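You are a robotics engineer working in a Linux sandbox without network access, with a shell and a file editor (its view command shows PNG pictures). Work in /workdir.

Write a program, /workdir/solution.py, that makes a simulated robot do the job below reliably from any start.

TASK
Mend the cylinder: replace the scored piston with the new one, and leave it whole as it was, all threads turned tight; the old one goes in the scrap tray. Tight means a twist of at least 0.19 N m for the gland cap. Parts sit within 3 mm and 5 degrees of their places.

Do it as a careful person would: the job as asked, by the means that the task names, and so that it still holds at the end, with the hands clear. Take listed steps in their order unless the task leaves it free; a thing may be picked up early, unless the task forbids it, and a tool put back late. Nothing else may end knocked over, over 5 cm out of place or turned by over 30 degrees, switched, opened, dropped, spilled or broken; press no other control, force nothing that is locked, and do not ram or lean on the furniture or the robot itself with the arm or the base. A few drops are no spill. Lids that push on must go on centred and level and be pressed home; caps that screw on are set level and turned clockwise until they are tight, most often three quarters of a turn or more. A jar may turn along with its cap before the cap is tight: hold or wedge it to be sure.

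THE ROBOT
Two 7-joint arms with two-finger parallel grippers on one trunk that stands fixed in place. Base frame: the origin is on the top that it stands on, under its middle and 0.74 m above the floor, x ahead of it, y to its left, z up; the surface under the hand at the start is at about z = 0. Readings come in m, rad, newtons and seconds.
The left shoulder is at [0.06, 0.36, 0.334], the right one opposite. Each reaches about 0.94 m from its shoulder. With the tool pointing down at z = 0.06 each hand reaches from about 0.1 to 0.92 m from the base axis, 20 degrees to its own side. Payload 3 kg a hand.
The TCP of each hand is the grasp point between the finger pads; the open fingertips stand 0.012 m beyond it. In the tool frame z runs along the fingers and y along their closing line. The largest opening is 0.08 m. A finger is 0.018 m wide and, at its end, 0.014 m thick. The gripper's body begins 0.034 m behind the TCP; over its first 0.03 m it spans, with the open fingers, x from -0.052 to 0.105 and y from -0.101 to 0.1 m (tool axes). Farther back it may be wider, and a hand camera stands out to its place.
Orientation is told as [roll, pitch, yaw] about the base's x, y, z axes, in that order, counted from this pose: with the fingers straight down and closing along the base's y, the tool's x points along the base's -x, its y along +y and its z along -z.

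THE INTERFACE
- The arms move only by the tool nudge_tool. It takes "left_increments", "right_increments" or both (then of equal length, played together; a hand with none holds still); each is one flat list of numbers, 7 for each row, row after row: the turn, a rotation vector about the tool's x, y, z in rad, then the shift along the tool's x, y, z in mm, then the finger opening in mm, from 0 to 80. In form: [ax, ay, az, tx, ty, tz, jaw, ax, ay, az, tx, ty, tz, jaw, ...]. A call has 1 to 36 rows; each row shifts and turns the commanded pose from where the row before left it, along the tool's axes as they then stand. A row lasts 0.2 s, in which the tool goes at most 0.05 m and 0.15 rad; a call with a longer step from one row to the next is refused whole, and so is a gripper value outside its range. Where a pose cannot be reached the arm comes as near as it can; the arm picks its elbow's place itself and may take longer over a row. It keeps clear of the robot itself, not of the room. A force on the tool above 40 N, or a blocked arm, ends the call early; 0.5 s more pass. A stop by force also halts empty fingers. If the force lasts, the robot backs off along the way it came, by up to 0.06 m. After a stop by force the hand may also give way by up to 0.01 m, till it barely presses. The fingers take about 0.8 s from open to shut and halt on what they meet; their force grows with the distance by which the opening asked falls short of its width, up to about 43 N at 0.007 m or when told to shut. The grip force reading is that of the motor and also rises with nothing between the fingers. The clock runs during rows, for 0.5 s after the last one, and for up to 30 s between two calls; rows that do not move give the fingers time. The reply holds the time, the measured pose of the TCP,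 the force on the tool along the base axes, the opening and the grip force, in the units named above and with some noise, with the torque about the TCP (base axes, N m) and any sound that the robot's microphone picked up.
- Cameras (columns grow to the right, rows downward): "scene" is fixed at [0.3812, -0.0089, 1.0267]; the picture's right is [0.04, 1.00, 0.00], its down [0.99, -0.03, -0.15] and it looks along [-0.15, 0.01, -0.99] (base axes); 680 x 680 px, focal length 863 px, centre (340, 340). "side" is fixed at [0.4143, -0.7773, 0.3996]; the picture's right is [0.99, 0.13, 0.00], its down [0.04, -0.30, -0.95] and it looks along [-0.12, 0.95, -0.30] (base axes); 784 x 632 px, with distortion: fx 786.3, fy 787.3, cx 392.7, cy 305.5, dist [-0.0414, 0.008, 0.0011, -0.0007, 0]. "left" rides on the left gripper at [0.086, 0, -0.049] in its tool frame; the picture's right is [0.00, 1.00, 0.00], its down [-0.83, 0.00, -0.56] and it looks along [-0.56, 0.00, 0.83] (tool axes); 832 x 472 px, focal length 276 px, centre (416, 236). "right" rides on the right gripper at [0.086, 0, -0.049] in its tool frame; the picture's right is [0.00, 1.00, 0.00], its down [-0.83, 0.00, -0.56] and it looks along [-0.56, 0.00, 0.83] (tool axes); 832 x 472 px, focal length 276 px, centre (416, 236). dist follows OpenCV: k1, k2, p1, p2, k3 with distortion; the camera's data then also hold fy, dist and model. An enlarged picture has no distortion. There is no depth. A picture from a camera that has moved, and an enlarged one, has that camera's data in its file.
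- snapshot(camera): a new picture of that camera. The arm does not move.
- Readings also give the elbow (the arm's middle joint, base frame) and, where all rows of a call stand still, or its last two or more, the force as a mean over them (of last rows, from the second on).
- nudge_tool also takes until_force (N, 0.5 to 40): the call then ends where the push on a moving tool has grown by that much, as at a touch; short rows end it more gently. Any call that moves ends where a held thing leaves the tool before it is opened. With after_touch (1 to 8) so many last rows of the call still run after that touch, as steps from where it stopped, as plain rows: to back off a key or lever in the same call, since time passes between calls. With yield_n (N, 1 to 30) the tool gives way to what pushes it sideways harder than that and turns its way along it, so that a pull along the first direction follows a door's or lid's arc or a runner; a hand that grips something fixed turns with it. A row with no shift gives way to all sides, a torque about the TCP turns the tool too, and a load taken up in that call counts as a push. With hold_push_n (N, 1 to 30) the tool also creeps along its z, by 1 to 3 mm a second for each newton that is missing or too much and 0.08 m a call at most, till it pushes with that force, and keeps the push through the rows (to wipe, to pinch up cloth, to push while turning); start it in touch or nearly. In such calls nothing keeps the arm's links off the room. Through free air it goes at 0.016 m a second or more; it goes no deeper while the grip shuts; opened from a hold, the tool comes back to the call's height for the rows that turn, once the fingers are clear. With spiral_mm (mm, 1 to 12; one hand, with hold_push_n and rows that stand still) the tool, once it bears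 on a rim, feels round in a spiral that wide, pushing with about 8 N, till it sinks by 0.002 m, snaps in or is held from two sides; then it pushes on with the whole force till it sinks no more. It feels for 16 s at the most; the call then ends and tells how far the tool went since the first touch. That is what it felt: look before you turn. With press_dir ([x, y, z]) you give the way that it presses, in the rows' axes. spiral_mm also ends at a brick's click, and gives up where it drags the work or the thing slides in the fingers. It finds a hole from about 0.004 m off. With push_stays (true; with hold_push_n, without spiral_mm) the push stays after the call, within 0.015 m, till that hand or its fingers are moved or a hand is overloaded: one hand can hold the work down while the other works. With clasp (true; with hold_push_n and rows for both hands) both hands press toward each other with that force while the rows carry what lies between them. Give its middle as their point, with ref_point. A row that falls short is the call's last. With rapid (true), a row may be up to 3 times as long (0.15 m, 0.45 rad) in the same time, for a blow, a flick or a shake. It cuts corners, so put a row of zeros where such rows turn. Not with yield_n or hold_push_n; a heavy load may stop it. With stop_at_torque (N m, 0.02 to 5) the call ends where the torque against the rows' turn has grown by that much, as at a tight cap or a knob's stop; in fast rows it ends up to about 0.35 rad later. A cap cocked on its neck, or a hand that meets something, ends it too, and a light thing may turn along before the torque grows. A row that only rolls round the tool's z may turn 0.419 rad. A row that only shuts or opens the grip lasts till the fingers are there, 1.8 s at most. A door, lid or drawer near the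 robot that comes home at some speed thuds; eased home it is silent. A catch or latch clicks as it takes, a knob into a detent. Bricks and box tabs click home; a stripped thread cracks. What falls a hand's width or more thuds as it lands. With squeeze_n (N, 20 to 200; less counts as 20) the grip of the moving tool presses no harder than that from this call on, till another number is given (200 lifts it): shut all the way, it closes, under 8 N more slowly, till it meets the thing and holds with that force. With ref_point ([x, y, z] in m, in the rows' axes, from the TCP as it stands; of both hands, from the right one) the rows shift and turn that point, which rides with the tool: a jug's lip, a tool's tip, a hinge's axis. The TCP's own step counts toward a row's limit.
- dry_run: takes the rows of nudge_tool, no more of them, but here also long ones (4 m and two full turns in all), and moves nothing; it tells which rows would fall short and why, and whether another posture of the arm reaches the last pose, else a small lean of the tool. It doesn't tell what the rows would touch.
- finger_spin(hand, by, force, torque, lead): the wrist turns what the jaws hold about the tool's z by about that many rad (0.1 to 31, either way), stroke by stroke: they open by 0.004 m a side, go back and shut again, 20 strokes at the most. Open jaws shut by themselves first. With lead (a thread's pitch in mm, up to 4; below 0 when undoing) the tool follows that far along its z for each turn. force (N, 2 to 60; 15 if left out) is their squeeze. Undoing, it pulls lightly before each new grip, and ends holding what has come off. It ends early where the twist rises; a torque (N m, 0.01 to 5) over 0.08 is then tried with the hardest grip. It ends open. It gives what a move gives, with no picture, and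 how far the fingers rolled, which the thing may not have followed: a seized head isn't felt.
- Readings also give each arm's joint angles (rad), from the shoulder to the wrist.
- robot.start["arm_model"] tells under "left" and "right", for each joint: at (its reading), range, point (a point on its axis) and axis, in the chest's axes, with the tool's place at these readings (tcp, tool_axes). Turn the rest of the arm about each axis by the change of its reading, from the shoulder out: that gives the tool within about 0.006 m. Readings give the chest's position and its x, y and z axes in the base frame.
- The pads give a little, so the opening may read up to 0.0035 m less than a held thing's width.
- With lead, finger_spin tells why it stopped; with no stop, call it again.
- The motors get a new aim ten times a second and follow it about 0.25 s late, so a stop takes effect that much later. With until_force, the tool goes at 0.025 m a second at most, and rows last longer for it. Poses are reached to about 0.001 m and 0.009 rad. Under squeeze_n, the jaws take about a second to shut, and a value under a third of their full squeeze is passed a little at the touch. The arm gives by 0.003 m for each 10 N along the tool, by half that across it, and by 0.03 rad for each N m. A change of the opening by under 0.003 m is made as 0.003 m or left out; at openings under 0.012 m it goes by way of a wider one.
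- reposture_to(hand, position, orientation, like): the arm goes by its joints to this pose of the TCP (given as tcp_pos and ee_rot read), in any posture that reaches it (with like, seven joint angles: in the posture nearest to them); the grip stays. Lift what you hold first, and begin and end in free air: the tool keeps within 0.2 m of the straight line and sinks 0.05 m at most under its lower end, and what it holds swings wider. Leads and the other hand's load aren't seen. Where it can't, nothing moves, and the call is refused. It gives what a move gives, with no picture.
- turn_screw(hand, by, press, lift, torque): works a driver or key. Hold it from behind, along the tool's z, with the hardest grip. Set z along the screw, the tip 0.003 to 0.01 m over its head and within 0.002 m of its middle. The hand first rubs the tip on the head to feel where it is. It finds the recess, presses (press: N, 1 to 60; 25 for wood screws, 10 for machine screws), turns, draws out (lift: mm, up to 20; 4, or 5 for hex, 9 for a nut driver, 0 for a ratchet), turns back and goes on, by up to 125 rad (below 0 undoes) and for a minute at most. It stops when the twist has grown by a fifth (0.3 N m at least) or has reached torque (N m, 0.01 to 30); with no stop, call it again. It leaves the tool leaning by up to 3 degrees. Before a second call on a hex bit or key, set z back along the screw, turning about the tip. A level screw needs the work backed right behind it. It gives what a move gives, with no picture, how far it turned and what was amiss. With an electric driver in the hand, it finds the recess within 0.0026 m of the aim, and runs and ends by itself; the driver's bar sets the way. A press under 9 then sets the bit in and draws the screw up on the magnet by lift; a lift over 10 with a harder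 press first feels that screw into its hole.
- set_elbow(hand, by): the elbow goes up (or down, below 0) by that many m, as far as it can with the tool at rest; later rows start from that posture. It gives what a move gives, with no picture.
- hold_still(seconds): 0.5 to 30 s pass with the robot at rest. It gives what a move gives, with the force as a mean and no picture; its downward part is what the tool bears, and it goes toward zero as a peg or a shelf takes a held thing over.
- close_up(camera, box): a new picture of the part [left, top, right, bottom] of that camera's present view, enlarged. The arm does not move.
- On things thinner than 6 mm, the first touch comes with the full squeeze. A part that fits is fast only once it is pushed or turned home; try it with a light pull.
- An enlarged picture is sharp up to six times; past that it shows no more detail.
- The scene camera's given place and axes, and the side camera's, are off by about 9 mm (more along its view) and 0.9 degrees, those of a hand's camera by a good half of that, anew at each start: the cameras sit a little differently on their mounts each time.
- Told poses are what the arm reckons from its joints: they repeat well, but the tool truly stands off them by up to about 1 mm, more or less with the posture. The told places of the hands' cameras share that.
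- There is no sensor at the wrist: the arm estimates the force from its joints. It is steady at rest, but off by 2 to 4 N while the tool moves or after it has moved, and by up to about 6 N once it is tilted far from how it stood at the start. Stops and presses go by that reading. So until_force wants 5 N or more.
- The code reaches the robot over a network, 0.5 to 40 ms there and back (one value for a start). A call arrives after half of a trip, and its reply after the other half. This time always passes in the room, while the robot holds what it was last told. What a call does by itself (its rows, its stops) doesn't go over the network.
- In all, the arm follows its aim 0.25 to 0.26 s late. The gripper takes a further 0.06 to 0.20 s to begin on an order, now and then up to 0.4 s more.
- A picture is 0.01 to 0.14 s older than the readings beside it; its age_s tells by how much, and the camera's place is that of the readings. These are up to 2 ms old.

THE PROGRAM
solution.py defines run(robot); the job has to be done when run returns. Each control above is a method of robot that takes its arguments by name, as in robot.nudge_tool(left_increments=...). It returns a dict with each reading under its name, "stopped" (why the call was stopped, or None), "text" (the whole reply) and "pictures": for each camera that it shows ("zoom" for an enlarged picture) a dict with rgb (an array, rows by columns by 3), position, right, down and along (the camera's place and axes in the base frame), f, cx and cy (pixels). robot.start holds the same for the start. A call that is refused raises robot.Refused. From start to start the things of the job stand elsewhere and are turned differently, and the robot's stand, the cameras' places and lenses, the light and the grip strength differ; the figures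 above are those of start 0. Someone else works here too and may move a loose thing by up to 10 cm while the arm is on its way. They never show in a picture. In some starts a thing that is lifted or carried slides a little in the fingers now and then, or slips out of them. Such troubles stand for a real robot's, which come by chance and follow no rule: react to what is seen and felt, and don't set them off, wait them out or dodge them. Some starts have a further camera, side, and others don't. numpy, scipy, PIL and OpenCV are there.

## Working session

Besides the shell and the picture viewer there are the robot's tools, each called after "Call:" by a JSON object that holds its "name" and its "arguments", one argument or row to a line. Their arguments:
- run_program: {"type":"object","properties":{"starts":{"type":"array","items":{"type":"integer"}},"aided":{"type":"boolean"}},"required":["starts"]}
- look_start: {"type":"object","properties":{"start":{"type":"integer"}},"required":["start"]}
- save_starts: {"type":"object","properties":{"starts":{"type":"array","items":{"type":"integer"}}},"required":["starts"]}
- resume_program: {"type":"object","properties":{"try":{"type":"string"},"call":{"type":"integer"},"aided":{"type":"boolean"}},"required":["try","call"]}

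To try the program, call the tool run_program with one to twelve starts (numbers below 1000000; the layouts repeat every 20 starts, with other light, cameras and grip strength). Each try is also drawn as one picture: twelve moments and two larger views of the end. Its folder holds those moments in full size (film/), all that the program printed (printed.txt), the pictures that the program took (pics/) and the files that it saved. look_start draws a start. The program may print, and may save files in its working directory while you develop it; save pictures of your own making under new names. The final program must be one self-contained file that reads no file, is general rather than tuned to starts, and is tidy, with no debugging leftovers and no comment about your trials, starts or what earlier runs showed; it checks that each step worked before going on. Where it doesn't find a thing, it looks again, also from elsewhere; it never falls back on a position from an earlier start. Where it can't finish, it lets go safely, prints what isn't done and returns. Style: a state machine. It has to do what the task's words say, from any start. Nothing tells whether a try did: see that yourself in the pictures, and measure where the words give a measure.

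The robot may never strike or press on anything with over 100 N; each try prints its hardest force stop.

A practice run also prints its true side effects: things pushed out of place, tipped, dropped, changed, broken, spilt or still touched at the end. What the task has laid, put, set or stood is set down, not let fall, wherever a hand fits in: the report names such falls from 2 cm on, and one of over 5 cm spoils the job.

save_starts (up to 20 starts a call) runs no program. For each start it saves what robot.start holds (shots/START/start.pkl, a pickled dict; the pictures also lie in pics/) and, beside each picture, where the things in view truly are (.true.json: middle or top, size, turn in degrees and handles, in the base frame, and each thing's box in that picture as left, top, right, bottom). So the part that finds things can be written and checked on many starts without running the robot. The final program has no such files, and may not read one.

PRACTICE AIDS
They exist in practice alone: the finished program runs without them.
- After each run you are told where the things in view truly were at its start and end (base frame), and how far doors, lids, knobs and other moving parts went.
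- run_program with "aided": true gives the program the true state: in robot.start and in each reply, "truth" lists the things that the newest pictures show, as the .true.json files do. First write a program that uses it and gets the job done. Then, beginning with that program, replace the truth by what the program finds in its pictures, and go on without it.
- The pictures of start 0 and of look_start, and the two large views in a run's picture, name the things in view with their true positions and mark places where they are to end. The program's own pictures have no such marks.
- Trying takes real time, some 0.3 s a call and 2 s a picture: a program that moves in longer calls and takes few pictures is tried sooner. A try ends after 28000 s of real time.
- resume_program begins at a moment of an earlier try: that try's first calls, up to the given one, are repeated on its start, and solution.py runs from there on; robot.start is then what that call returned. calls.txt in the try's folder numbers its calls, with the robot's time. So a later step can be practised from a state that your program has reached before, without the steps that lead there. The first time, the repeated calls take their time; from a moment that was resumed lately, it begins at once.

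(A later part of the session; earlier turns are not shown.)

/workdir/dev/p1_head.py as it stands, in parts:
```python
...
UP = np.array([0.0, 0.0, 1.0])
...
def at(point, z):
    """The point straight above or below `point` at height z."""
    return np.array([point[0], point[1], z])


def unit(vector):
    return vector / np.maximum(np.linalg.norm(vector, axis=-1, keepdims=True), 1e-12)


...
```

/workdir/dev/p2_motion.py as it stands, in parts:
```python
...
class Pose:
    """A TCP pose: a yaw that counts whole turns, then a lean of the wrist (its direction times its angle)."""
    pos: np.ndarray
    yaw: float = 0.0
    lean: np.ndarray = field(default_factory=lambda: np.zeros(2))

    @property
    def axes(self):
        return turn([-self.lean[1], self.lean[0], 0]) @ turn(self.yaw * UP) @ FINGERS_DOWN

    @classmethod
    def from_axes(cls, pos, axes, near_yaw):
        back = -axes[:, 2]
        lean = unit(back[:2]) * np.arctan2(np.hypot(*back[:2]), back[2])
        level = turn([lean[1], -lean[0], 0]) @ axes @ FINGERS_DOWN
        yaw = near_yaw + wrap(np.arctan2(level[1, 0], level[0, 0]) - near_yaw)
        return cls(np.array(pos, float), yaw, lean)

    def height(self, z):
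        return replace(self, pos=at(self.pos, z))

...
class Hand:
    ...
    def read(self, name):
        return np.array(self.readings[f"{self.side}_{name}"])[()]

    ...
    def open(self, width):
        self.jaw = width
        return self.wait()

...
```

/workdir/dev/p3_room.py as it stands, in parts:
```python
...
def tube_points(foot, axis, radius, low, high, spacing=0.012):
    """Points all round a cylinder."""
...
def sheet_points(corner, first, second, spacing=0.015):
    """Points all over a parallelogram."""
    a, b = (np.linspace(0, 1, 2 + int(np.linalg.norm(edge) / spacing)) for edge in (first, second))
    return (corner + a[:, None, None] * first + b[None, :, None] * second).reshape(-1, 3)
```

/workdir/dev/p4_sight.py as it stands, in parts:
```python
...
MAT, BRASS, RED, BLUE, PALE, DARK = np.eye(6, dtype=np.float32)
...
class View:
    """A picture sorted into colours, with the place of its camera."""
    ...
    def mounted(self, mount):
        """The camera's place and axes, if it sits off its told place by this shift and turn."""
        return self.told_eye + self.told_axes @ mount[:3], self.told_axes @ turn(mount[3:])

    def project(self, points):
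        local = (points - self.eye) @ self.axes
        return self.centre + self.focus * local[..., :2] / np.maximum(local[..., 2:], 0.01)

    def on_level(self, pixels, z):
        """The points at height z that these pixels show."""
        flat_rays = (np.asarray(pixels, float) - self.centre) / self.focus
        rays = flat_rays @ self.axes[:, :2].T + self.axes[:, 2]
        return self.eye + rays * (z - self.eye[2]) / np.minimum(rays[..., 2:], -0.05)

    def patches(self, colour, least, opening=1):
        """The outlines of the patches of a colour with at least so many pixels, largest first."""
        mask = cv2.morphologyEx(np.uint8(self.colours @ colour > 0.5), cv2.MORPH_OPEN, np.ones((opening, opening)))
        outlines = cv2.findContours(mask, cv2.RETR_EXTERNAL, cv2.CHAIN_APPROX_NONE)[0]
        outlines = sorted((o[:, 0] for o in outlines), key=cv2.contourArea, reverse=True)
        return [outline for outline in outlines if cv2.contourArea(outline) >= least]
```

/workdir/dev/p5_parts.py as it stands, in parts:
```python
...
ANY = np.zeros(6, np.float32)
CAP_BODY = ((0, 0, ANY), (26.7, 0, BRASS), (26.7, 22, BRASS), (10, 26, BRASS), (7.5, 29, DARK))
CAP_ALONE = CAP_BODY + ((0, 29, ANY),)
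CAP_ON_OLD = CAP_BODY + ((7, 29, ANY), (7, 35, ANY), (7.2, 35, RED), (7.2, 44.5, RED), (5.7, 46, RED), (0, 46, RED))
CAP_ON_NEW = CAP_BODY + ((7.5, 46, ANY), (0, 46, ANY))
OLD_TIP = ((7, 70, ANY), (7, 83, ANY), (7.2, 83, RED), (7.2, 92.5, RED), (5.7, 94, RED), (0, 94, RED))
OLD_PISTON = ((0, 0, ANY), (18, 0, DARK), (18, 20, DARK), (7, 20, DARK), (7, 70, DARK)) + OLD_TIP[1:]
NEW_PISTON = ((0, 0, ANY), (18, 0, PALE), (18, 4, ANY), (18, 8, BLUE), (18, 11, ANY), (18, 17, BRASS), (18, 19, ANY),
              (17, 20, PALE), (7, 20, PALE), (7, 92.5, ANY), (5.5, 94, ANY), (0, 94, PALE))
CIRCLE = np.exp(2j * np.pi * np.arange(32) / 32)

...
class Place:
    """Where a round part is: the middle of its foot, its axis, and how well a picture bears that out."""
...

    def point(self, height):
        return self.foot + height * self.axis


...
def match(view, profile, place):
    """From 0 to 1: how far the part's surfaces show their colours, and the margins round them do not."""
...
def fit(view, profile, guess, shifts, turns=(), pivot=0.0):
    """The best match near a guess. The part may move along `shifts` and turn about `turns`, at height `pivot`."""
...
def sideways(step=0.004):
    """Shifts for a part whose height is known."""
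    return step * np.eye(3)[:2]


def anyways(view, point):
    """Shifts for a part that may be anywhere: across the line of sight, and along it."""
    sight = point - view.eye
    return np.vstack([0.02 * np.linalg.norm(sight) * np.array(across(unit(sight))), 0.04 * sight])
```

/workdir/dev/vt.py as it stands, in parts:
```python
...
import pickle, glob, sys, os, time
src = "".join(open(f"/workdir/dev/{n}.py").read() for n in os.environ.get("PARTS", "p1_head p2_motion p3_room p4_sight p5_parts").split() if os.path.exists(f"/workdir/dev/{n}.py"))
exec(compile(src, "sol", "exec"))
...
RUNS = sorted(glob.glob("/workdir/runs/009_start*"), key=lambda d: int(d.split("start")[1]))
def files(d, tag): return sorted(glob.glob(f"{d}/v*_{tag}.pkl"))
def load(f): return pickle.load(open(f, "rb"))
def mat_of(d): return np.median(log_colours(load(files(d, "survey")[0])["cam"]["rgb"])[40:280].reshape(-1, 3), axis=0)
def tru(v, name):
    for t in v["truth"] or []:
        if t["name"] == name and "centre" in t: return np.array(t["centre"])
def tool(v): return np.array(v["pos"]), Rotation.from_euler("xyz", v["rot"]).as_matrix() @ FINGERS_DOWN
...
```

View /workdir/pics/m.png

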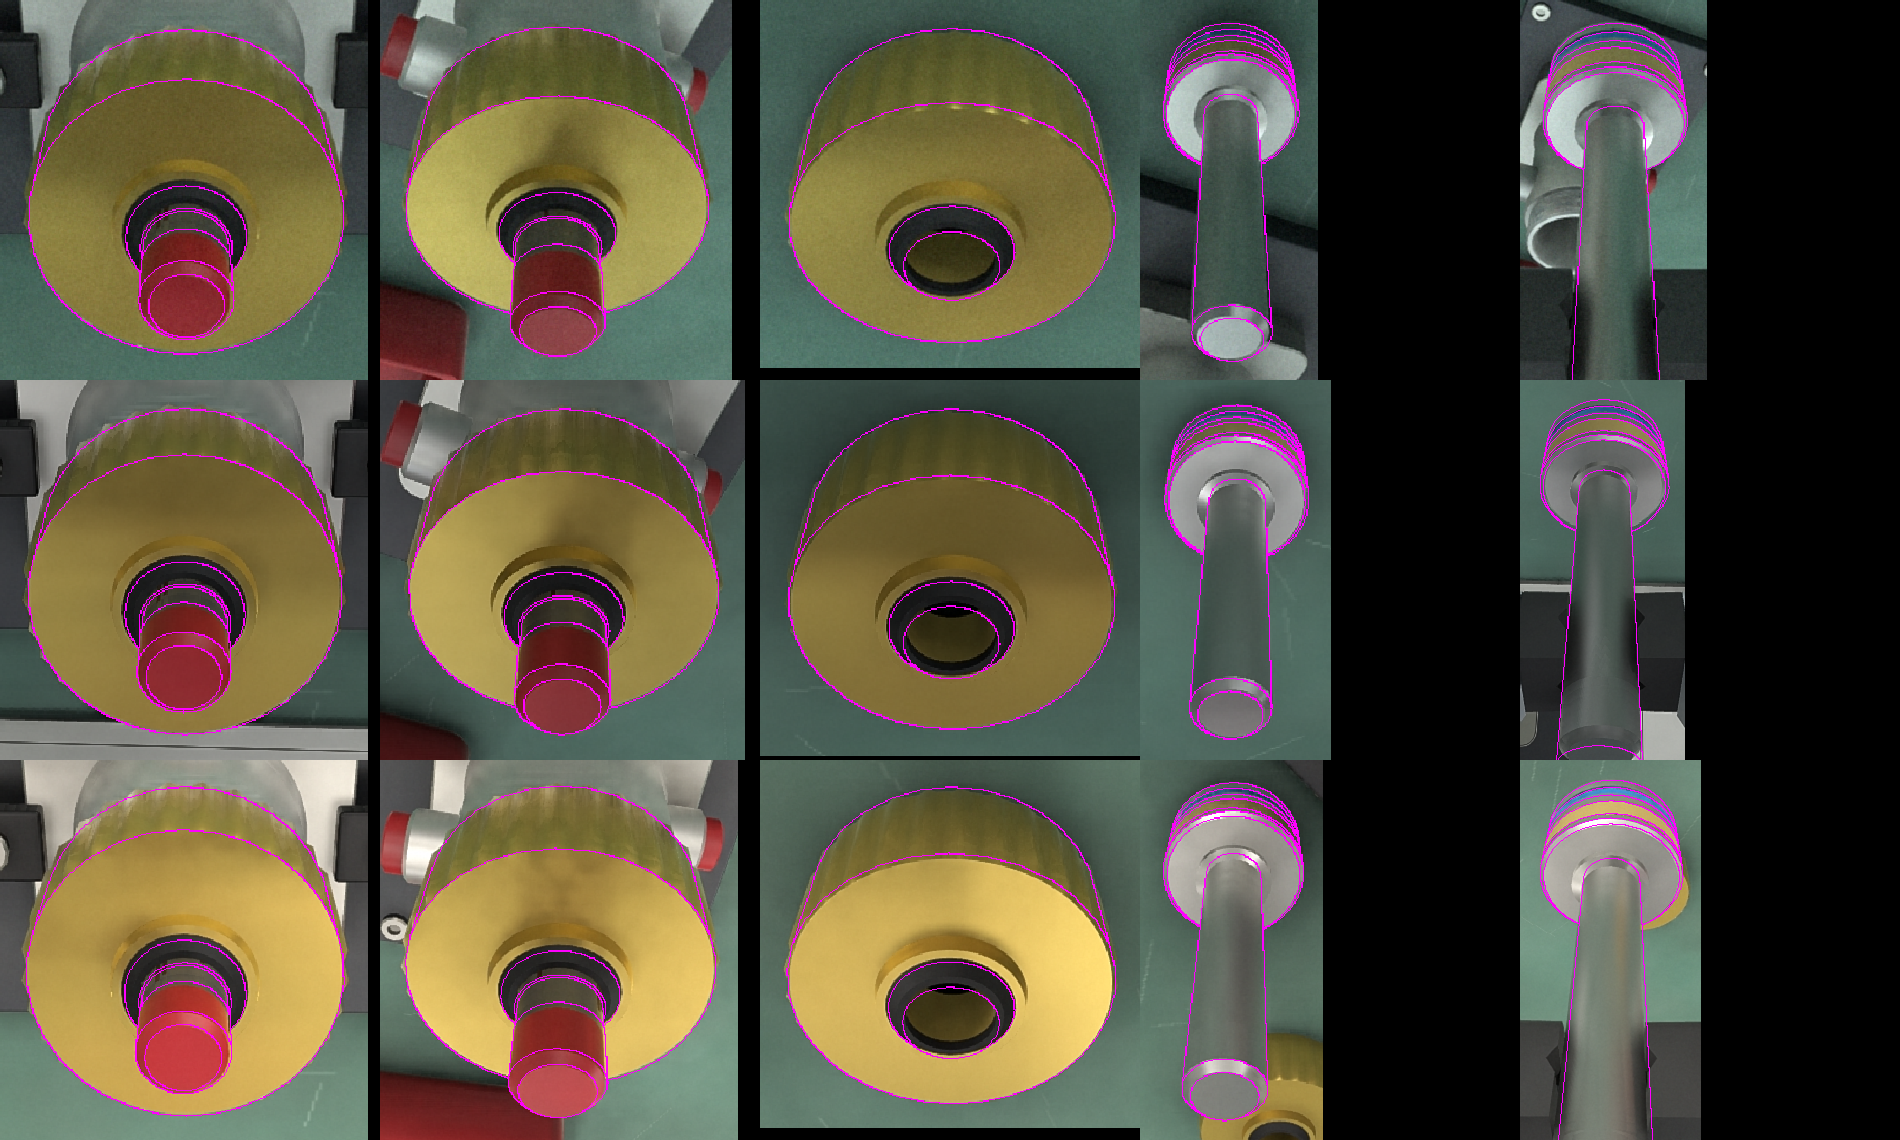

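```bash
cd /workdir && cat >> dev/p5_parts.py <<'EOF'


def calibrate(sightings, height):
    """The camera's mount and the place of a fixed point of known height, from (view, point as seen) pairs."""
    def misses(unknown):
        mount, point = unknown[:6], at(unknown[6:], height)
        rows = [mount[:3] / 0.007, mount[3:] / 0.01]
        for view, seen in sightings:
            eye, axes = view.mounted(mount)
            sight = (seen - view.eye) @ view.axes
            miss = (point - eye) @ axes - sight
            along = miss @ unit(sight)
            rows += [(miss - along * unit(sight)) / 0.0004, [along / (0.008 * np.linalg.norm(sight))]]
        return np.concatenate(rows)

    result = least_squares(misses, np.r_[np.zeros(6), sightings[-1][1][:2]], x_scale=0.001)
    return result.x[:6], at(result.x[6:], height), np.abs(result.fun[6:]).max()
EOF
cat > dev/t3.py <<'EOF'
exec(open("/workdir/dev/vt.py").read())
cal={}
for d in RUNS:
    mat=mat_of(d); S=[]
    for f in files(d,"c"):
        v=load(f); view=View(v["cam"],mat,np.zeros(6)); g=Place(tru(v,"gland cap")-.013*UP)
        p=fit(view,CAP_ON_OLD,g,anyways(view,g.foot)); S.append((view,p.point(0.025)))
    mount,C,worst=calibrate(S,0.099); cal[d]=(mount,C)
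    out=f"{d[-7:]} mount {(mount*1000).round(1)} C {((C-g.foot)[:2]*1000).round(2)} worst {worst:.1f}"
    for sub in ([0,3,4],[1,2,3,4],[3,4]):
        m2,C2,_=calibrate([S[i] for i in sub],0.099); out+=f" {((C2-C)[:2]*1000).round(2)}"
    print(out); out="      "
    for t,prof,name,h in (("cap",CAP_ALONE,"gland cap",.013),("new",NEW_PISTON,"new piston",.047),("newheld",NEW_PISTON,"new piston",.047),("capheld",CAP_ALONE,"gland cap",.013),("old",OLD_TIP,"scored piston",.047),("capon",CAP_ON_NEW,"gland cap",.013)):
        if not files(d,t): continue
        v=load(files(d,t)[-1]); view=View(v["cam"],mat,mount); g=Place(tru(v,name)-h*UP)
        p=fit(view,prof,g,sideways() if t=="old" else anyways(view,g.foot)); out+=f" {t} {((p.foot-g.foot)*1000).round(1)} {p.score:.2f}"
    print(out)
pickle.dump(cal,open("/workdir/dev/cal.pkl","wb"))
EOF
python3 dev/t3.py
```

```text
_start2 mount [ 4.1  1.4 -7.5 -5.6  2.5  2.3] C [0.03 1.41] worst 1.1 [-0.02 -0.08] [ 0.03 -0.  ] [-0.   -0.08]
       new [1.4 1.3 0. ] 0.90 capheld [-2.1 -0.2  2.3] 0.92 old [1.  1.6 0. ] 0.94
_start7 mount [-9.4  0.3 -7.5 -5.   4.3 -0.2] C [0.4  0.07] worst 1.7 [ 0.08 -0.14] [-0.03  0.03] [ 0.09 -0.1 ]
       capheld [-0.9 -1.8  1.1] 0.92 old [1.2 0.4 0. ] 0.94
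_start8 mount [ 1.1  1.5 -8.  -2.  -4.1 -2.4] C [0.19 1.15] worst 1.9 [-0.19 -0.08] [-0.02 -0.05] [-0.17 -0.13]
       capheld [-2.  -1.   2.1] 0.92 old [1.3 1.6 0. ] 0.95
_start9 mount [  0.8  -8.4  -3.6  -8.7 -10.6   5.7] C [-0.51  0.43] worst 1.7 [0.07 0.02] [ 0.   -0.06] [ 0.11 -0.04]
       cap [-1.2  0.6  0.9] 0.96 new [-1.3  1.2  0.7] 0.91 newheld [-1.3  1.3  0.9] 0.85 capheld [-2.6 -2.4  1.6] 0.91 old [ 0.9 -0.2  0. ] 0.94 capon [-1.2 -0.2  0.6] 0.96
start10 mount [ 0.3 -1.3 -1.2  4.1  7.4  0.9] C [-0.98  0.23] worst 1.6 [0.01 0.03] [-0.05  0.03] [-0.03  0.09]
       capheld [-2.8 -1.3  1.5] 0.92 old [-0.3  0.4  0. ] 0.94
start11 mount [-4.9 -7.7 -3.9 -1.   0.  -3.5] C [-1.32  0.01] worst 1.3 [0.03 0.04] [0.02 0.01] [0.04 0.06]
       cap [-2.7  1.   1.3] 0.96 new [-0.8 -0.1 -0.5] 0.89 newheld [-0.2  0.4  0.3] 0.85 capheld [-4.5 -3.   2.2] 0.92 old [-1.1 -0.3  0. ] 0.94 capon [-2.2 -0.8  0.6] 0.97
start12 mount [ 5.3 -4.1 -8.4  5.1 -1.9 -0.6] C [-0.7   0.98] worst 1.8 [ 0.06 -0.04] [-0.03  0.  ] [ 0.04 -0.05]
       cap [-2.   0.9  1.3] 0.96 new [0.3 1.6 0. ] 0.93 newheld [0.2 1.3 0.2] 0.82 capheld [-3.9 -1.3  2.5] 0.92 old [-0.   0.7  0. ] 0.94
start13 mount [  0.6   2.1 -15.3   0.5   9.9   0.1] C [1.24 0.66] worst 1.7 [0.11 0.02] [-0.03  0.03] [0.09 0.09]
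       cap [0.  0.2 1.2] 0.96 new [ 1.9  0.  -0.2] 0.93 newheld [ 3.   0.4 -2.3] 0.77 capheld [-0.3 -0.2  1.6] 0.92 old [1.8 0.5 0. ] 0.94 capon [ 0.3 -0.   0.4] 0.96
start14 mount [ 2.7 -0.1  9.2 -5.3  1.4 -3.7] C [ 0.48 -0.83] worst 1.1 [-0.08  0.05] [0.03 0.04] [-0.05  0.06]
       cap [1.2 0.3 0.8] 0.96 new [ 0.6 -1.7 -0.2] 0.89 newheld [ 0.5 -0.8  0.7] 0.94 capheld [-1.5 -2.   1.1] 0.92 old [ 0.9 -1.1  0. ] 0.95 capon [-0.2 -1.1  0.3] 0.96
start15 mount [ 2.9 -0.2 -6.8  3.3 -9.8 -4.9] C [ 0.84 -0.04] worst 1.7 [-0.02  0.1 ] [-0.03  0.  ] [-0.04  0.05]
       cap [0.1 0.2 1.2] 0.97 new [ 1.   0.  -0.3] 0.88 newheld [0.9 0.2 0.4] 0.84 capheld [-1.4 -2.1  1.5] 0.92 old [ 1.6 -0.4  0. ] 0.93 capon [-0.1 -0.6  0.3] 0.96
start16 mount [  1.5   2.3 -11.1   3.9   2.1   1.6] C [ 1.08 -0.29] worst 1.5 [-0.08 -0.06] [-0.04  0.01] [-0.11 -0.03]
       cap [0.4 0.4 1.1] 0.96 new [ 0.7 -0.  -0. ] 0.92 newheld [0.3 0.7 0.5] 0.87 capheld [-1.  -2.   1.3] 0.91 old [ 2.  -0.3  0. ] 0.94 capon [ 0.1 -0.6  0.5] 0.96
start17 mount [-1.3  3.2  2.8  2.2  6.   1.7] C [-0.6  -0.01] worst 1.2 [-0.02  0.03] [-0.05  0.02] [-0.05  0.07]
       cap [-1.9  0.9  1.4] 0.96 new [-0.9  0.5  0.5] 0.92 newheld [-1.   0.5  1.4] 0.91 capheld [-2.3 -2.6  2. ] 0.92 old [ 0.2 -0.1  0. ] 0.94
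```

```bash
cd /workdir && cat > dev/t4.py <<'EOF'
exec(open("/workdir/dev/vt.py").read())
cal=pickle.load(open("/workdir/dev/cal.pkl","rb"))
runs=[d for d in RUNS if d.endswith(("t9","t13","t14","t16","t11"))]
def caps(x):
    R,z0,H,r1,z1,r2,z2,t0,tr,t1,t2,t3=x
    body=((0,z0,ANY),(R,z0,BRASS),(R,H,BRASS),(r1,z1,BRASS),(r2,z2,DARK))
    return body+((0,z2,ANY),), body+((7,z2,ANY),(7,t0,ANY),(tr,t0,RED),(tr,t1,RED),(t2,t3,RED),(0,t3,RED))
x=np.array([26.7,0,22,10,25,7.5,28,35,7.2,44.5,5.7,46])
V={d:{t:[load(f) for f in files(d,t)] for t in ("c","cap","capheld")} for d in runs}; M={d:mat_of(d) for d in runs}
W={d:{t:[View(v["cam"],M[d],cal[d][0]) for v in vs] for t,vs in V[d].items()} for d in runs}
def coord(f,x,steps,fixed=()):
    best=f(x)
    for s in steps:
        for i in range(len(x)):
            if i in fixed: continue
            for sg in (1,-1):
                while True:
                    y=x.copy(); y[i]+=sg*s; v=f(y)
                    if v<=best: break
                    x,best=y,v
    return x,best
for it in range(4):
    alone,on=caps(x); items=[]
    for d in runs:
        S=[]
        for view in W[d]["c"]:
            g=Place(at(cal[d][1],0.074)); p=fit(view,on,g,anyways(view,g.foot)); S.append((view,p.point(0.025)))
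        cal[d]=calibrate(S,0.099)[:2]; print(np.round([1000*(s-cal[d][1])[2] for _,s in S],1),end=" ")
        for t in W[d]:
            for view in W[d][t]: view.eye,view.axes=view.mounted(cal[d][0])
        items+=[(view,1,Place(at(cal[d][1],0.074))) for view in W[d]["c"]]
        view=W[d]["cap"][-1]; items.append((view,0,fit(view,alone,Place(at(tru(V[d]["cap"][-1],"gland cap"),0)),sideways())))
        view=W[d]["capheld"][0]; g=Place(tru(V[d]["capheld"][0],"gland cap")-.013*UP); p=fit(view,alone,g,anyways(view,g.foot)); items.append((view,0,p)); print(((p.foot-at(cal[d][1],g.foot[2]))*1000).round(1))
    x,b=coord(lambda x:np.mean([match(v,caps(x)[k],p) for v,k,p in items]),x,(0.4,0.15),fixed=(1,11))
    print(it,x.round(2),b,flush=True)
EOF
timeout 550 python3 dev/t4.py
```

```text
[-4.4 -1.4 -1.   0.4  0.4] [-0.9 -0.7  1.7]
[-3.2 -0.4 -0.7  0.3  0.5] [-1.5 -0.9  1.3]
[-3.8 -0.7 -1.8  0.7  0.4] [-1.1  0.1  0.8]
[-3.5 -0.4 -1.1  0.4  0.5] [-2.2 -0.7  1.2]
[-4.6 -0.8 -1.1  0.5  0.2] [-1.2 -0.4  1.9]
0 [26.85  0.   22.   10.   25.    9.6  28.2  38.65  6.4  44.9   5.85 46.  ] 0.956326062874091
[-4.7 -1.6 -0.9  0.3  0.1] [-0.6 -0.5  1.8]
[-3.8 -1.  -1.1  0.   0.5] [-1.2 -0.6  1.2]
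[-5.2 -0.9 -1.3  0.3  0.1] [-0.9  0.4  0.9]
[-3.7 -1.  -1.   0.4  0.2] [-1.6 -0.4  1.1]
[-4.2 -0.4 -1.   0.3  0.4] [-1.1 -0.1  1.8]
1 [26.85  0.   22.   10.   25.    9.6  28.05 42.55  6.25 45.2   5.85 46.  ] 0.9566131332095692
[-4.3 -1.2 -0.7  0.6  0.5] [-0.7 -0.5  1.9]
[-3.3 -0.4 -0.8  0.2  0.6] [-1.2 -0.6  1.3]
[-4.6 -0.5 -1.2  0.6  0.4] [-1.   0.4  0.8]
[-3.3 -0.4 -0.8  0.3  0.4] [-1.5 -0.3  1.1]
[-3.6 -0.3 -0.8  0.4  0.1] [-0.7  0.1  1.6]
2 [26.85  0.   22.   10.   25.    9.6  28.05 42.7   6.25 45.2   5.85 46.  ] 0.9568277614631368
[-4.6 -1.2 -0.8  0.5  0.4] [-0.6 -0.6  1.9]
[-4.2 -0.4 -0.9  0.2  0.6] [-1.3 -0.7  1.3]
[-4.3 -0.6 -1.4  0.6  0.2] [-1.   0.4  0.8]
[-3.4 -0.5 -0.9  0.3  0.3] [-1.6 -0.3  1.2]
[-3.7 -0.7 -0.9  0.5  0.4] [-1.1 -0.1  1.8]
3 [26.85  0.   22.   10.   25.    9.6  28.05 42.7   6.25 45.05  5.85 46.  ] 0.956755978567839
```

```bash
cd /workdir && python3 - <<'EOF'
s=open('dev/p5_parts.py').read()
a=s.index('CAP_BODY ='); b=s.index('OLD_TIP =')
s=s[:a]+'''CAP_BODY = ((0, 0, ANY), (26.9, 0, BRASS), (26.9, 22, BRASS), (10, 25, BRASS), (8, 28, DARK))
CAP_ALONE = CAP_BODY + ((0, 28, ANY),)
CAP_ON_ROD = CAP_BODY + ((7.2, 28, ANY), (7.2, 45, ANY), (0, 46, ANY))
'''+s[b:]
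s=s.replace("along / (0.008 * np.linalg.norm(sight))","along / (0.025 * np.linalg.norm(sight))")
open('dev/p5_parts.py','w').write(s)
EOF
cat > dev/t3.py <<'EOF'
exec(open("/workdir/dev/vt.py").read())
cal={}; E={}
for d in RUNS:
    mat=mat_of(d); S=[]
    for f in files(d,"c"):
        v=load(f); view=View(v["cam"],mat,np.zeros(6)); g=Place(tru(v,"gland cap")-.013*UP)
        p=fit(view,CAP_ON_ROD,g,anyways(view,g.foot)); S.append((view,p.point(0.015)))
    mount,C,worst=calibrate(S,0.089); cal[d]=(mount,C); off=at(C-g.foot,0)
    out=f"{d[-7:]} mount {(mount*1000).round(1)} C {(off[:2]*1000).round(2)} worst {worst:.1f}"
    for sub in ([0,3,4],[1,2,3,4],[3,4]):
        m2,C2,_=calibrate([S[i] for i in sub],0.089); out+=f" {((C2-C)[:2]*1000).round(2)}"
    print(out); out="      "
    V=[0.004*UP]
    for t,i,prof,name,h,sh in (("cap",-1,CAP_ALONE,"gland cap",.013,sideways()),("new",-1,NEW_PISTON,"new piston",.047,sideways()),("newheld",0,NEW_PISTON,"new piston",.047,V),("capheld",0,CAP_ALONE,"gland cap",.013,V),("old",0,OLD_TIP,"scored piston",.047,sideways()),("capon",0,CAP_ON_ROD,"gland cap",.013,None)):
        if not files(d,t): continue
        v=load(files(d,t)[i]); view=View(v["cam"],mat,mount); g=Place(tru(v,name)-h*UP+off); pos,R=tool(v)
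        if sh is V: g.foot[:2]=pos[:2]
        p=fit(view,prof,g,anyways(view,g.foot) if sh is None else sh); e=(p.foot-g.foot)@R*1000; out+=f" {t} {e.round(1)} {p.score:.2f}"; E.setdefault(t,[]).append(e)
    print(out)
for t,e in E.items(): print(t,np.mean(e,0).round(2),np.std(e,0).round(2))
pickle.dump(cal,open("/workdir/dev/cal.pkl","wb"))
EOF
python3 dev/t3.py
```

```text
_start2 mount [ 4.   1.2 -7.2 -6.4  2.7  2.4] C [0.02 1.4 ] worst 0.4 [-0.06 -0.05] [ 0.02 -0.01] [-0.04 -0.04]
       new [-1.3 -0.2 -0. ] 0.90 capheld [-0.   0.  -1.7] 0.92 old [-0.3  0.2  0. ] 0.94
_start7 mount [-9.4  0.3 -6.5 -4.6  4.4 -0.1] C [0.34 0.11] worst 0.7 [ 0.06 -0.15] [-0.01  0.02] [ 0.08 -0.11]
       capheld [-0.   0.   0.2] 0.94 old [-0.5  0.4 -0. ] 0.93
_start8 mount [ 1.1  1.8 -6.6 -0.1 -3.9 -2.4] C [0.26 1.15] worst 0.8 [-0.24 -0.07] [-0.02 -0.03] [-0.24 -0.1 ]
       capheld [-0.   0.  -0.6] 0.93 old [-0.5  0.5 -0. ] 0.93
_start9 mount [  0.8  -8.5  -2.8  -8.9 -10.7   6.5] C [-0.55  0.46] worst 0.7 [ 0.12 -0.04] [ 0.01 -0.06] [ 0.18 -0.11]
       cap [-0.4 -0.1 -0. ] 0.97 new [-1.4  0.4  0. ] 0.91 newheld [-0.  -0.  -4.2] 0.82 capheld [ 0.  -0.  -0.5] 0.92 old [-0.6 -0.6 -0. ] 0.93 capon [-0.5 -0.   0.8] 0.97
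start10 mount [ 0.3 -1.3 -0.3  4.3  7.4  1.1] C [-0.99  0.25] worst 0.7 [-0.    0.06] [-0.04  0.03] [-0.03  0.11]
       capheld [ 0.   0.  -0.1] 0.92 old [-0.5  0.2  0. ] 0.93
start11 mount [-4.8 -7.8 -3.7 -1.3 -0.1 -2.3] C [-1.31  0.03] worst 0.5 [-0.01  0.1 ] [0.01 0.01] [-0.   0.1]
       cap [ 0.2  0.4 -0. ] 0.98 new [-0.3 -0.1 -0. ] 0.89 newheld [0.  0.  1.4] 0.82 capheld [-0.   0.   0.2] 0.90 old [-0.4 -0.2 -0. ] 0.94 capon [ 0.2 -0.2  0.2] 0.97
start12 mount [ 5.4 -4.1 -7.6  5.8 -2.2  0.5] C [-0.73  0.94] worst 0.7 [ 0.05 -0.05] [-0.02 -0.  ] [ 0.03 -0.07]
       cap [ 0. -0.  0.] 0.98 new [-1.1  0.7 -0. ] 0.92 newheld [ 0.  -0.  -1.2] 0.79 capheld [ 0.  -0.  -0.6] 0.92 old [-0.4 -0.2 -0. ] 0.93
start13 mount [  0.5   2.  -14.1   0.9  10.2  -1.3] C [1.22 0.64] worst 0.8 [0.09 0.04] [-0.01  0.03] [0.07 0.1 ]
       cap [-0.1 -0.5  0. ] 0.97 new [-0.7 -0.6  0. ] 0.92 newheld [-0.   0.  -3.9] 0.81 capheld [ 0.  0. -0.] 0.94 old [-0.1  0.1  0. ] 0.93 capon [-0.3  0.2  1.2] 0.97
start14 mount [ 2.7 -0.3  9.1 -6.6  1.2 -2.7] C [ 0.53 -0.82] worst 0.6 [-0.09  0.05] [0.01 0.04] [-0.06  0.05]
       cap [ 0.4  0.1 -0. ] 0.97 new [-0.5 -0.6 -0. ] 0.89 newheld [-0.   0.  -1.6] 0.87 capheld [-0.  -0.  -0.2] 0.91 old [-0.7 -0.3 -0. ] 0.95 capon [0.3 0.1 0.2] 0.97
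start15 mount [ 2.9 -0.  -5.9  4.3 -9.8 -4.9] C [0.76 0.  ] worst 0.7 [0.01 0.06] [-0.02 -0.01] [ 0.01 -0.  ]
       cap [-0.6 -0.2 -0. ] 0.98 new [-0.1  0.1 -0. ] 0.86 newheld [ 0.  -0.  -1.4] 0.83 capheld [ 0.  -0.  -0.7] 0.93 old [-0.8 -0.2  0. ] 0.92 capon [-0.3  0.2  1.1] 0.97
start16 mount [  1.4   2.5 -10.2   4.9   2.2   1.6] C [ 1.05 -0.29] worst 0.7 [-0.09 -0.01] [-0.03  0.01] [-0.11  0.  ]
       cap [-0.5  0.3 -0. ] 0.97 new [-0.4 -0.1  0. ] 0.91 newheld [-0. -0. -1.] 0.82 capheld [ 0.  -0.  -0.8] 0.93 old [-0.7 -0.1 -0. ] 0.93 capon [-0.4  0.3  0.8] 0.97
start17 mount [-1.4  3.3  4.1  3.3  6.3  1.9] C [-0.65  0.01] worst 0.8 [-0.01  0.07] [-0.05  0.02] [-0.03  0.11]
       cap [0.1 0.4 0. ] 0.97 new [-0.9 -0.2  0. ] 0.91 newheld [-0.   0.  -3.8] 0.86 capheld [ 0.  -0.  -0.2] 0.94 old [-0.7 -0.1 -0. ] 0.93
new [-0.75 -0.06  0.  ] [0.44 0.42 0.  ]
capheld [-0.   -0.   -0.42] [0.   0.   0.51]
old [-0.5  -0.03 -0.  ] [0.21 0.3  0.  ]
cap [-0.12  0.05 -0.  ] [0.33 0.29 0.  ]
newheld [-0.   -0.   -1.98] [0.   0.   1.79]
capon [-0.17  0.11  0.73] [0.28 0.15 0.4 ]
```

```bash
cd /workdir && cat > dev/t5.py <<'EOF'
exec(open("/workdir/dev/vt.py").read())
cal=pickle.load(open("/workdir/dev/cal.pkl","rb")); cols=[]
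for d in RUNS:
    mount,C=cal[d]; mat=mat_of(d); off=at(C-tru(load(files(d,"c")[0]),"gland cap"),0)
    for t in ("new","newheld"):
        if not files(d,t): continue
        v=load(files(d,t)[-1]); view=View(v["cam"],mat,mount); foot=tru(v,"new piston")-.047*UP+off
        if t=="newheld": foot=tool(v)[0]-(tool(load(files(d,"new")[-1]))[0][2]-0.048)*UP
        e=unit(at(view.eye-foot,0)); s=np.cross(UP,e)
        z=np.linspace(-0.004,0.028,321); a=np.linspace(-0.6,0.6,60)
        P=foot+z[::-1,None,None]*UP+0.018*(np.cos(a)[:,None]*e+np.sin(a)[:,None]*s)
        px=view.project(P).astype(np.float32); im=cv2.remap(v["cam"]["rgb"][:,:,::-1].copy(),px[...,0],px[...,1],cv2.INTER_LINEAR)
        im=cv2.resize(im,None,fx=1.5,fy=2)
        for k in range(0,26,2): cv2.line(im,(0,560-20*k),(8,560-20*k),(255,0,255)); 
        for k in range(0,26,4): cv2.putText(im,str(k),(10,564-20*k),0,0.4,(255,0,255))
        cols.append(im)
cv2.imwrite("/workdir/pics/m.png",np.hstack(cols))
EOF
python3 dev/t5.py
```

```text
(no output)
```

View /workdir/pics/m.png

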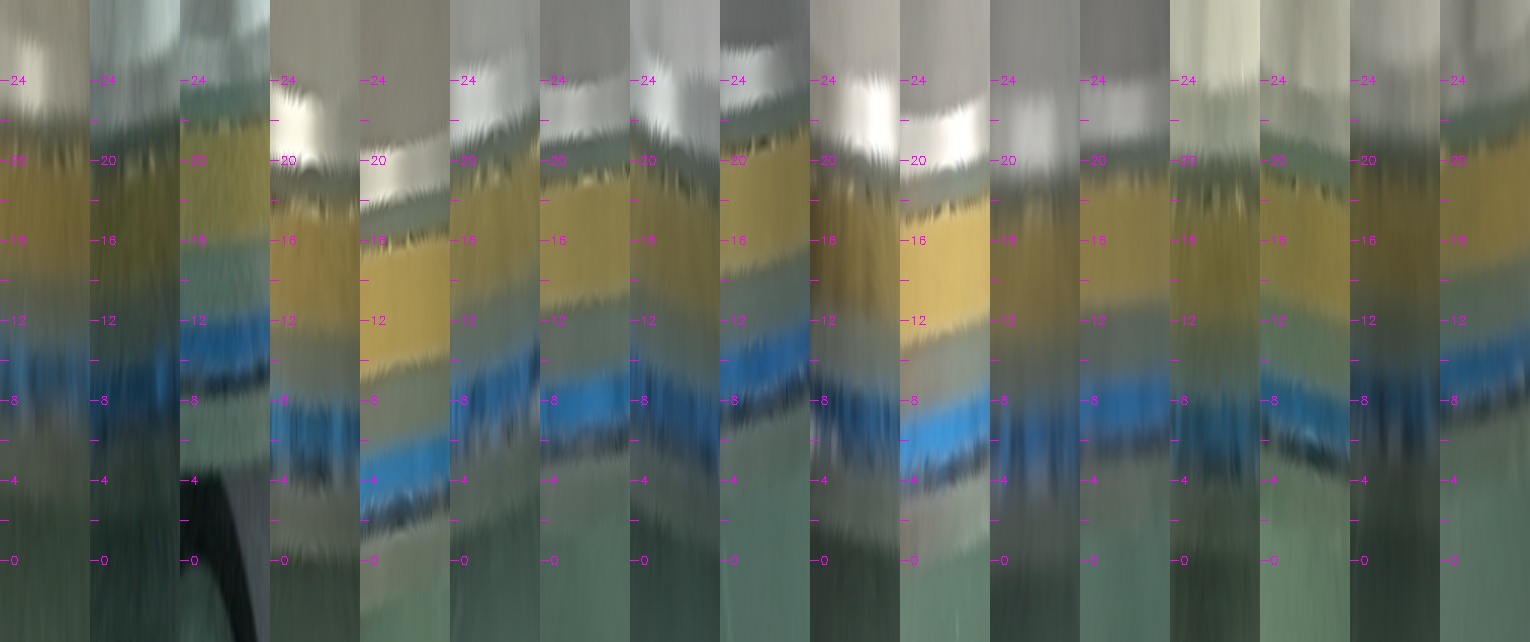

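```bash
cd /workdir && python3 - <<'EOF'
s=open('dev/p5_parts.py').read()
a=s.index('OLD_TIP ='); b=s.index('CIRCLE =')
s=s[:a]+'''OLD_TIP = ((7, 70, ANY), (7, 83.5, ANY), (7.2, 83.5, RED), (7.2, 93, RED), (5.7, 94.3, RED), (0, 94.3, RED))
OLD_PISTON = ((0, 0, ANY), (18, 0, DARK), (18, 22, DARK), (7, 22, DARK), (7, 70, DARK)) + OLD_TIP[1:]
NEW_PISTON = ((0, 0, ANY), (18, 0, PALE), (18, 4.7, ANY), (18, 8.7, BLUE), (18, 12.2, ANY), (18, 18.4, BRASS),
              (18, 20.5, ANY), (17, 21.7, PALE), (7, 21.7, PALE), (7, 92.5, ANY), (5.5, 94.3, ANY), (0, 94.3, PALE))
'''+s[b:]
open('dev/p5_parts.py','w').write(s)
EOF
python3 dev/t3.py | tail -6
```

```text
new [-0.38 -0.05 -0.  ] [0.43 0.45 0.  ]
capheld [-0.   -0.   -0.42] [0.   0.   0.51]
old [ 0.06 -0.09 -0.  ] [0.23 0.29 0.  ]
cap [-0.12  0.05 -0.  ] [0.33 0.29 0.  ]
newheld [-0.   -0.   -0.78] [0.   0.   1.71]
capon [-0.17  0.11  0.73] [0.28 0.15 0.4 ]
```

```bash
cd /workdir && python3 - <<'EOF'
s=open('dev/p4_sight.py').read()
a=s.index('    def patches(')
s=s[:a]+'''    def outlines(self, colour, least):
        """The outlines of the patches of a colour that have at least so many pixels, largest first."""
        mask = np.uint8(self.colours @ colour > 0.5)
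        outlines = cv2.findContours(mask, cv2.RETR_EXTERNAL, cv2.CHAIN_APPROX_NONE)[0]
        return sorted((o[:, 0] for o in outlines if cv2.contourArea(o) >= least), key=cv2.contourArea, reverse=True)

    def blobs(self, colour, radius):
        """The middles of blobs of a colour and about this radius on the table, clearest first."""
        share, size = self.colours @ colour, radius * self.focus / self.eye[2]
        response = cv2.GaussianBlur(share, (0, 0), 0.5 * size) - cv2.GaussianBlur(share, (0, 0), 1.4 * size)
        peaks = (response == cv2.dilate(response, np.ones((int(size) | 1,) * 2))) & (response > 0.12)
        return np.argwhere(peaks)[np.argsort(-response[peaks]), ::-1]

    def bare(self, spot, radius):
        """Whether nothing but mat shows round a spot of the table."""
        points = np.vstack([tube_points(spot, UP, radius * part, 0, 0, 0.006) for part in (0.3, 0.65, 1)])
        pixels = np.round(self.project(points)).astype(int)
        if (pixels < 0).any() or (pixels >= self.colours.shape[1::-1]).any():
            return False
        return (self.colours[pixels[:, 1], pixels[:, 0]] @ MAT).mean() > 0.93
'''
open('dev/p4_sight.py','w').write(s)
EOF
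cat > dev/p6_things.py <<'EOF'


# ---------------------------------------------------------------- the things on the table

def heading(angle):
    return np.array([np.cos(angle), np.sin(angle), 0.0])


@dataclass
class Tray:
    middle: np.ndarray
    along: np.ndarray
    LENGTH, WIDTH, HEIGHT, FLOOR = 0.16, 0.12, 0.035, 0.004

    @classmethod
    def find(cls, view):
        for outline in view.outlines(RED, 1000):
            points = view.on_level(outline, 0.6 * cls.HEIGHT)[:, :2]
            middle, size, angle = cv2.minAreaRect(np.float32(points * 1000))
            if -0.015 < max(size) / 1000 - cls.LENGTH < 0.05 and -0.015 < min(size) / 1000 - cls.WIDTH < 0.05:
                return cls(at(middle, 0) / 1000, heading(np.radians(angle + 90 * (size[1] > size[0]))))
        return None

    def point(self, along, across_it):
        return self.middle + along * self.along + across_it * np.cross(UP, self.along)

    def holds(self, point):
        offset = point - self.middle
        return abs(offset @ self.along) < self.LENGTH / 2 and abs(np.cross(self.along, offset)[2]) < self.WIDTH / 2

    def points(self):
        corners = [self.point(a * self.LENGTH / 2, b * self.WIDTH / 2) for a, b in ((1, 1), (-1, 1), (-1, -1), (1, -1))]
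        return np.vstack([sheet_points(corners[i], corners[i - 1] - corners[i], self.HEIGHT * UP) for i in range(4)])


@dataclass
class Leaflet:
    """The tent of instructions, known by the foot of the page that faces the robot."""
    foot: np.ndarray
    behind: np.ndarray
    reach: float
    WIDTH, HEIGHT, RUN = 0.42, 0.265, 0.13

    @classmethod
    def find(cls, view):
        points = view.on_level(np.vstack(view.outlines(PALE, 2000) + [np.zeros((0, 2))]), 0)
        points = points[(points[:, 0] > 0.3) & (points[:, 0] < 0.61) & (np.abs(points[:, 1]) < 0.55)]
        edge = points[:0]
        for angle in np.radians(np.arange(-45, 46)):
            depths = points @ heading(angle)
            counts, limits = np.histogram(depths, np.arange(-0.2, 1, 0.002))
            on_line = np.abs(depths - limits[np.convolve(counts, np.ones(3), "same").argmax()] - 0.001) < 0.003
            if on_line.sum() > len(edge):
                edge, behind = points[on_line], heading(angle)
        if len(edge) < 50:
            return None
        along = np.cross(UP, behind)
        low, high = np.percentile(edge @ along, [1, 99])
        foot = behind * np.mean(edge @ behind) + along * (low + high) / 2
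        return cls(foot, behind, max(cls.WIDTH - (high - low) / 2, (high - low) / 2))

    def hides(self, points):
        return (points - self.foot) @ self.behind > 0

    def points(self):
        half = self.reach * np.cross(UP, self.behind)
        return sheet_points(self.foot - half, 2 * half, self.RUN * self.behind + self.HEIGHT * UP)


@dataclass(frozen=True, eq=False)
class Part:
    """A loose round part: its look, its thick end (radius, middle height) and where it is gripped (width, height)."""
    name: str
    profile: tuple
    colour: np.ndarray
    radius: float
    middle: float
    width: float
    grip: float
    droop: float = 0.0

    def points(self, place):
        return np.vstack([tube_points(place.foot, place.axis, max(a[0], b[0]) / 1000, a[1] / 1000, b[1] / 1000)
                          for a, b in zip(self.profile, self.profile[1:])])

    def rests(self):
        """The ways it can rest on the table, as its axis and the height of its thick end's middle."""
        return [(UP, self.middle)]


CAP = Part("gland cap", CAP_ALONE, BRASS, 0.027, 0.013, 0.054, 0.015)
OLD = Part("scored piston", OLD_PISTON, DARK, 0.018, 0.014, 0.014, 0.077)
NEW = Part("new piston", NEW_PISTON, PALE + BRASS + BLUE, 0.018, 0.014, 0.014, 0.077)


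def search(view, part, leaflet, rests=None, profile=None):
    """The best match for a part anywhere on the table, short of the leaflet with its printed likenesses."""
    profile = profile or part.profile
    blobs = view.blobs(part.colour, part.radius)
    spots = view.on_level(blobs, 0)
    wanted = (spots[:, 0] > 0.03) & (spots[:, 0] < 0.66) & (np.abs(spots[:, 1]) < 0.55)
    if leaflet:
        wanted &= ~leaflet.hides(spots)
    guesses = [Place(view.on_level(blob, z) - part.middle * axis, axis)
               for blob in blobs[wanted][:10] for axis, z in rests or part.rests()]
    guesses.sort(key=lambda guess: -match(view, profile, guess))
    fits = [fit(view, profile, guess, sideways(), [0.15 * UP] * guess.lying, part.middle) for guess in guesses[:4]]
    return max(fits, key=lambda place: place.score, default=Place(np.zeros(3)))
EOF
python3 - <<'EOF'
s=open('/workdir/dev/p5_parts.py').read()
s=s.replace('''    def point(self, height):
        return self.foot + height * self.axis
''','''    @property
    def lying(self):
        return bool(abs(self.axis[2]) < 0.7)

    def point(self, height):
        return self.foot + height * self.axis
''')
open('/workdir/dev/p5_parts.py','w').write(s)
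s=open('/workdir/dev/vt.py').read().replace('p5_parts"','p5_parts p6_things"'); open('/workdir/dev/vt.py','w').write(s)
EOF
cat > dev/t6.py <<'EOF'
exec(open("/workdir/dev/vt.py").read())
cal=pickle.load(open("/workdir/dev/cal.pkl","rb"))
for d in RUNS:
    mount,C=cal[d]; mat=mat_of(d)
    for t in ("survey","survey2","lost"):
        for f in files(d,t):
            v=load(f); t0=time.time(); view=View(v["cam"],mat,mount*(t!="survey")); T={x["name"]:x for x in v["truth"] if "centre" in x}
            tr=Tray.find(view); lf=Leaflet.find(view); y=np.radians(T["leaflet"]["yaw"]+90); foot=at(T["leaflet"]["centre"],0)-0.0965*heading(y)
            out=f"{d[-7:]} {t:7} tray {((tr.middle-T['scrap tray']['centre'])[:2]*1000).round()} leaf {((lf.foot-foot)@heading(y)*1000).round()},{((lf.foot-foot)@heading(y+1.571)*1000).round()},{np.degrees(np.arctan2(*lf.behind[1::-1])-y):.0f},{lf.reach:.2f}"
            for nm,part,h,kw in (("gland cap",CAP,.013,dict(rests=[(UP,0.087)],profile=CAP_ON_ROD)),("gland cap",CAP,.013,{}),("new piston",NEW,.047,{}),("scored piston",OLD,.047,{})):
                p=search(view,part,lf,**kw); e=(p.point(h)-T[nm]["centre"])*1000 if nm in T else np.full(3,999.)
                out+=f" | {nm[:3]} {p.score:.2f} "+(str(e[:2].round().astype(int)) if abs(e).max()<25 else "X")
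            print(out,round(time.time()-t0,1))
EOF
python3 dev/t6.py
```

```text
_start2 survey  tray [-3. -6.] leaf -3.0,54.0,1,0.27 | gla 0.84 [-1 -3] | gla 0.67 X | new 0.80 [ 0 -3] | sco 0.61 X 0.4
_start2 survey2 tray [1. 4.] leaf 2.0,64.0,-0,0.27 | gla 0.68 X | gla 0.87 [ 3 -1] | new 0.82 [1 0] | sco 0.69 [ 1 14] 0.4
_start2 lost    tray [0. 5.] leaf 2.0,58.0,-0,0.26 | gla 0.69 X | gla 0.87 [3 0] | new 0.82 [1 0] | sco 0.70 [ 0 11] 0.4
_start7 survey  tray [-1.  7.] leaf -5.0,-1.0,0,0.27 | gla 0.86 [1 8] | gla 0.67 X | new 0.81 [-1 10] | sco 0.65 X 0.4
_start7 lost    tray [0. 3.] leaf 1.0,-6.0,0,0.28 | gla 0.68 X | gla 0.85 [-1 -1] | new 0.84 [ 1 -1] | sco 0.77 X 0.5Traceback (most recent call last):
  File "/workdir/dev/t6.py", line 9, in <module>
    out=f"{d[-7:]} {t:7} tray {((tr.middle-T['scrap tray']['centre'])[:2]*1000).round()} leaf {((lf.foot-foot)@heading(y)*1000).round()},{((lf.foot-foot)@heading(y+1.571)*1000).round()},{np.degrees(np.arctan2(*lf.behind[1::-1])-y):.0f},{lf.reach:.2f}"
                                           ~^^^^^^^^^^^^^^
KeyError: 'scrap tray'
```

```bash
cd /workdir && sed -i 's/T={x\["name"\]:x for x in v\["truth"\] if "centre" in x}/T={x["name"]:dict(x,centre=x.get("centre") or x.get("top")) for x in v["truth"]}/' dev/t6.py && python3 dev/t6.py
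```

```text
_start2 survey  tray [-3. -6.] leaf -3.0,54.0,1,0.27 | gla 0.84 [-1 -3] | gla 0.67 X | new 0.80 [ 0 -3] | sco 0.61 X 0.4
_start2 survey2 tray [1. 4.] leaf 2.0,64.0,-0,0.27 | gla 0.68 X | gla 0.87 [ 3 -1] | new 0.82 [1 0] | sco 0.69 [ 1 14] 0.4
_start2 lost    tray [0. 5.] leaf 2.0,58.0,-0,0.26 | gla 0.69 X | gla 0.87 [3 0] | new 0.82 [1 0] | sco 0.70 [ 0 11] 0.4
_start7 survey  tray [-1.  7.] leaf -5.0,-1.0,0,0.27 | gla 0.86 [1 8] | gla 0.67 X | new 0.81 [-1 10] | sco 0.65 X 0.4
_start7 lost    tray [0. 3.] leaf 1.0,-6.0,0,0.28 | gla 0.68 X | gla 0.85 [-1 -1] | new 0.84 [ 1 -1] | sco 0.77 X 0.4
_start8 survey  tray [ 2. -2.] leaf 0.0,-2.0,0,0.21 | gla 0.87 [1 2] | gla 0.66 X | new 0.81 [-2  1] | sco 0.61 X 0.4
_start8 lost    tray [4. 2.] leaf 4.0,2.0,0,0.21 | gla 0.69 X | gla 0.89 [-1  0] | new 0.81 [ 1 -1] | sco 0.70 [ 3 15] 0.4
_start9 survey  tray [7. 9.] leaf 5.0,7.0,0,0.21 | gla 0.87 [7 3] | gla 0.66 X | new 0.82 [5 4] | sco 0.65 X 0.4
_start9 survey2 tray [2. 4.] leaf 1.0,-1.0,0,0.21 | gla 0.68 X | gla 0.84 [-1  1] | new 0.81 [-2  0] | sco 0.67 [5 9] 0.4
start10 survey  tray [ 3. -0.] leaf 5.0,-3.0,0,0.21 | gla 0.89 [ 4 -3] | gla 0.66 X | new 0.79 [ 2 -3] | sco 0.66 X 0.4
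start10 lost    tray [1. 4.] leaf 2.0,2.0,0,0.21 | gla 0.68 X | gla 0.88 [-3  0] | new 0.79 [-1  1] | sco 0.77 X 0.4
start11 survey  tray [10.  9.] leaf 8.0,8.0,0,0.21 | gla 0.89 [7 4] | gla 0.65 X | new 0.79 [5 7] | sco 0.64 X 0.4
start11 survey2 tray [1. 5.] leaf 3.0,2.0,0,0.21 | gla 0.68 X | gla 0.86 [-2  3] | new 0.77 [-2  1] | sco 0.72 [2 9] 0.4
start12 survey  tray [ 8. -2.] leaf 9.0,80.0,0,0.29 | gla 0.87 [ 8 -4] | gla 0.66 X | new 0.76 [ 4 -1] | sco 0.66 X 0.4
start12 survey2 tray [1. 5.] leaf 2.0,83.0,0,0.29 | gla 0.69 X | gla 0.85 [-2  1] | new 0.78 [-1  1] | sco 0.66 [2 9] 0.4
start12 lost    tray [1. 5.] leaf 3.0,82.0,0,0.29 | gla 0.67 X | gla 0.85 [-2  1] | new 0.72 X | sco 0.67 [ 4 12] 0.4
start13 survey  tray [ 3. -8.] leaf -1.0,-3.0,0,0.21 | gla 0.85 [ 3 -3] | gla 0.67 X | new 0.75 [3 3] | sco 0.64 X 0.4
start13 survey2 tray [4. 4.] leaf 2.0,-2.0,0,0.21 | gla 0.69 X | gla 0.85 [-1  1] | new 0.80 [-1 -1] | sco 0.68 [4 8] 0.4
start14 survey  tray [-2.  4.] leaf 2.0,-5.0,0,0.22 | gla 0.88 [-5 -6] | gla 0.56 X | new 0.81 [-5 -9] | sco 0.60 X 0.4
start14 survey2 tray [2. 4.] leaf 4.0,-0.0,0,0.21 | gla 0.67 X | gla 0.89 [ 2 -3] | new 0.80 [ 0 -2] | sco 0.73 [4 7] 0.4
start15 survey  tray [6. 4.] leaf 5.0,7.0,-1,0.21 | gla 0.86 [4 0] | gla 0.67 X | new 0.77 [0 4] | sco 0.65 X 0.4
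start15 survey2 tray [3. 4.] leaf 3.0,3.0,0,0.21 | gla 0.69 X | gla 0.84 [-2  0] | new 0.79 [-1  1] | sco 0.67 [3 7] 0.4
start16 survey  tray [ 2. -4.] leaf 1.0,-87.0,1,0.29 | gla 0.86 [ 3 -3] | gla 0.66 X | new 0.77 [0 0] | sco 0.66 X 0.4
start16 survey2 tray [3. 3.] leaf 5.0,-85.0,1,0.30 | gla 0.71 X | gla 0.84 [ 0 -1] | new 0.81 [ 1 -1] | sco 0.69 [4 9] 0.4
start17 survey  tray [-2.  4.] leaf 1.0,-4.0,0,0.21 | gla 0.87 [-2 -2] | gla 0.66 X | new 0.81 [-3 -2] | sco 0.65 X 0.3
start17 survey2 tray [0. 3.] leaf 2.0,-2.0,0,0.21 | gla 0.67 X | gla 0.84 [-2 -1] | new 0.82 [-1  0] | sco 0.66 [1 8] 0.4
start17 lost    tray [1. 4.] leaf 2.0,-2.0,0,0.21 | gla 0.68 X | gla 0.84 [-2  0] | new 0.75 X | sco 0.68 [ 3 11] 0.4
```

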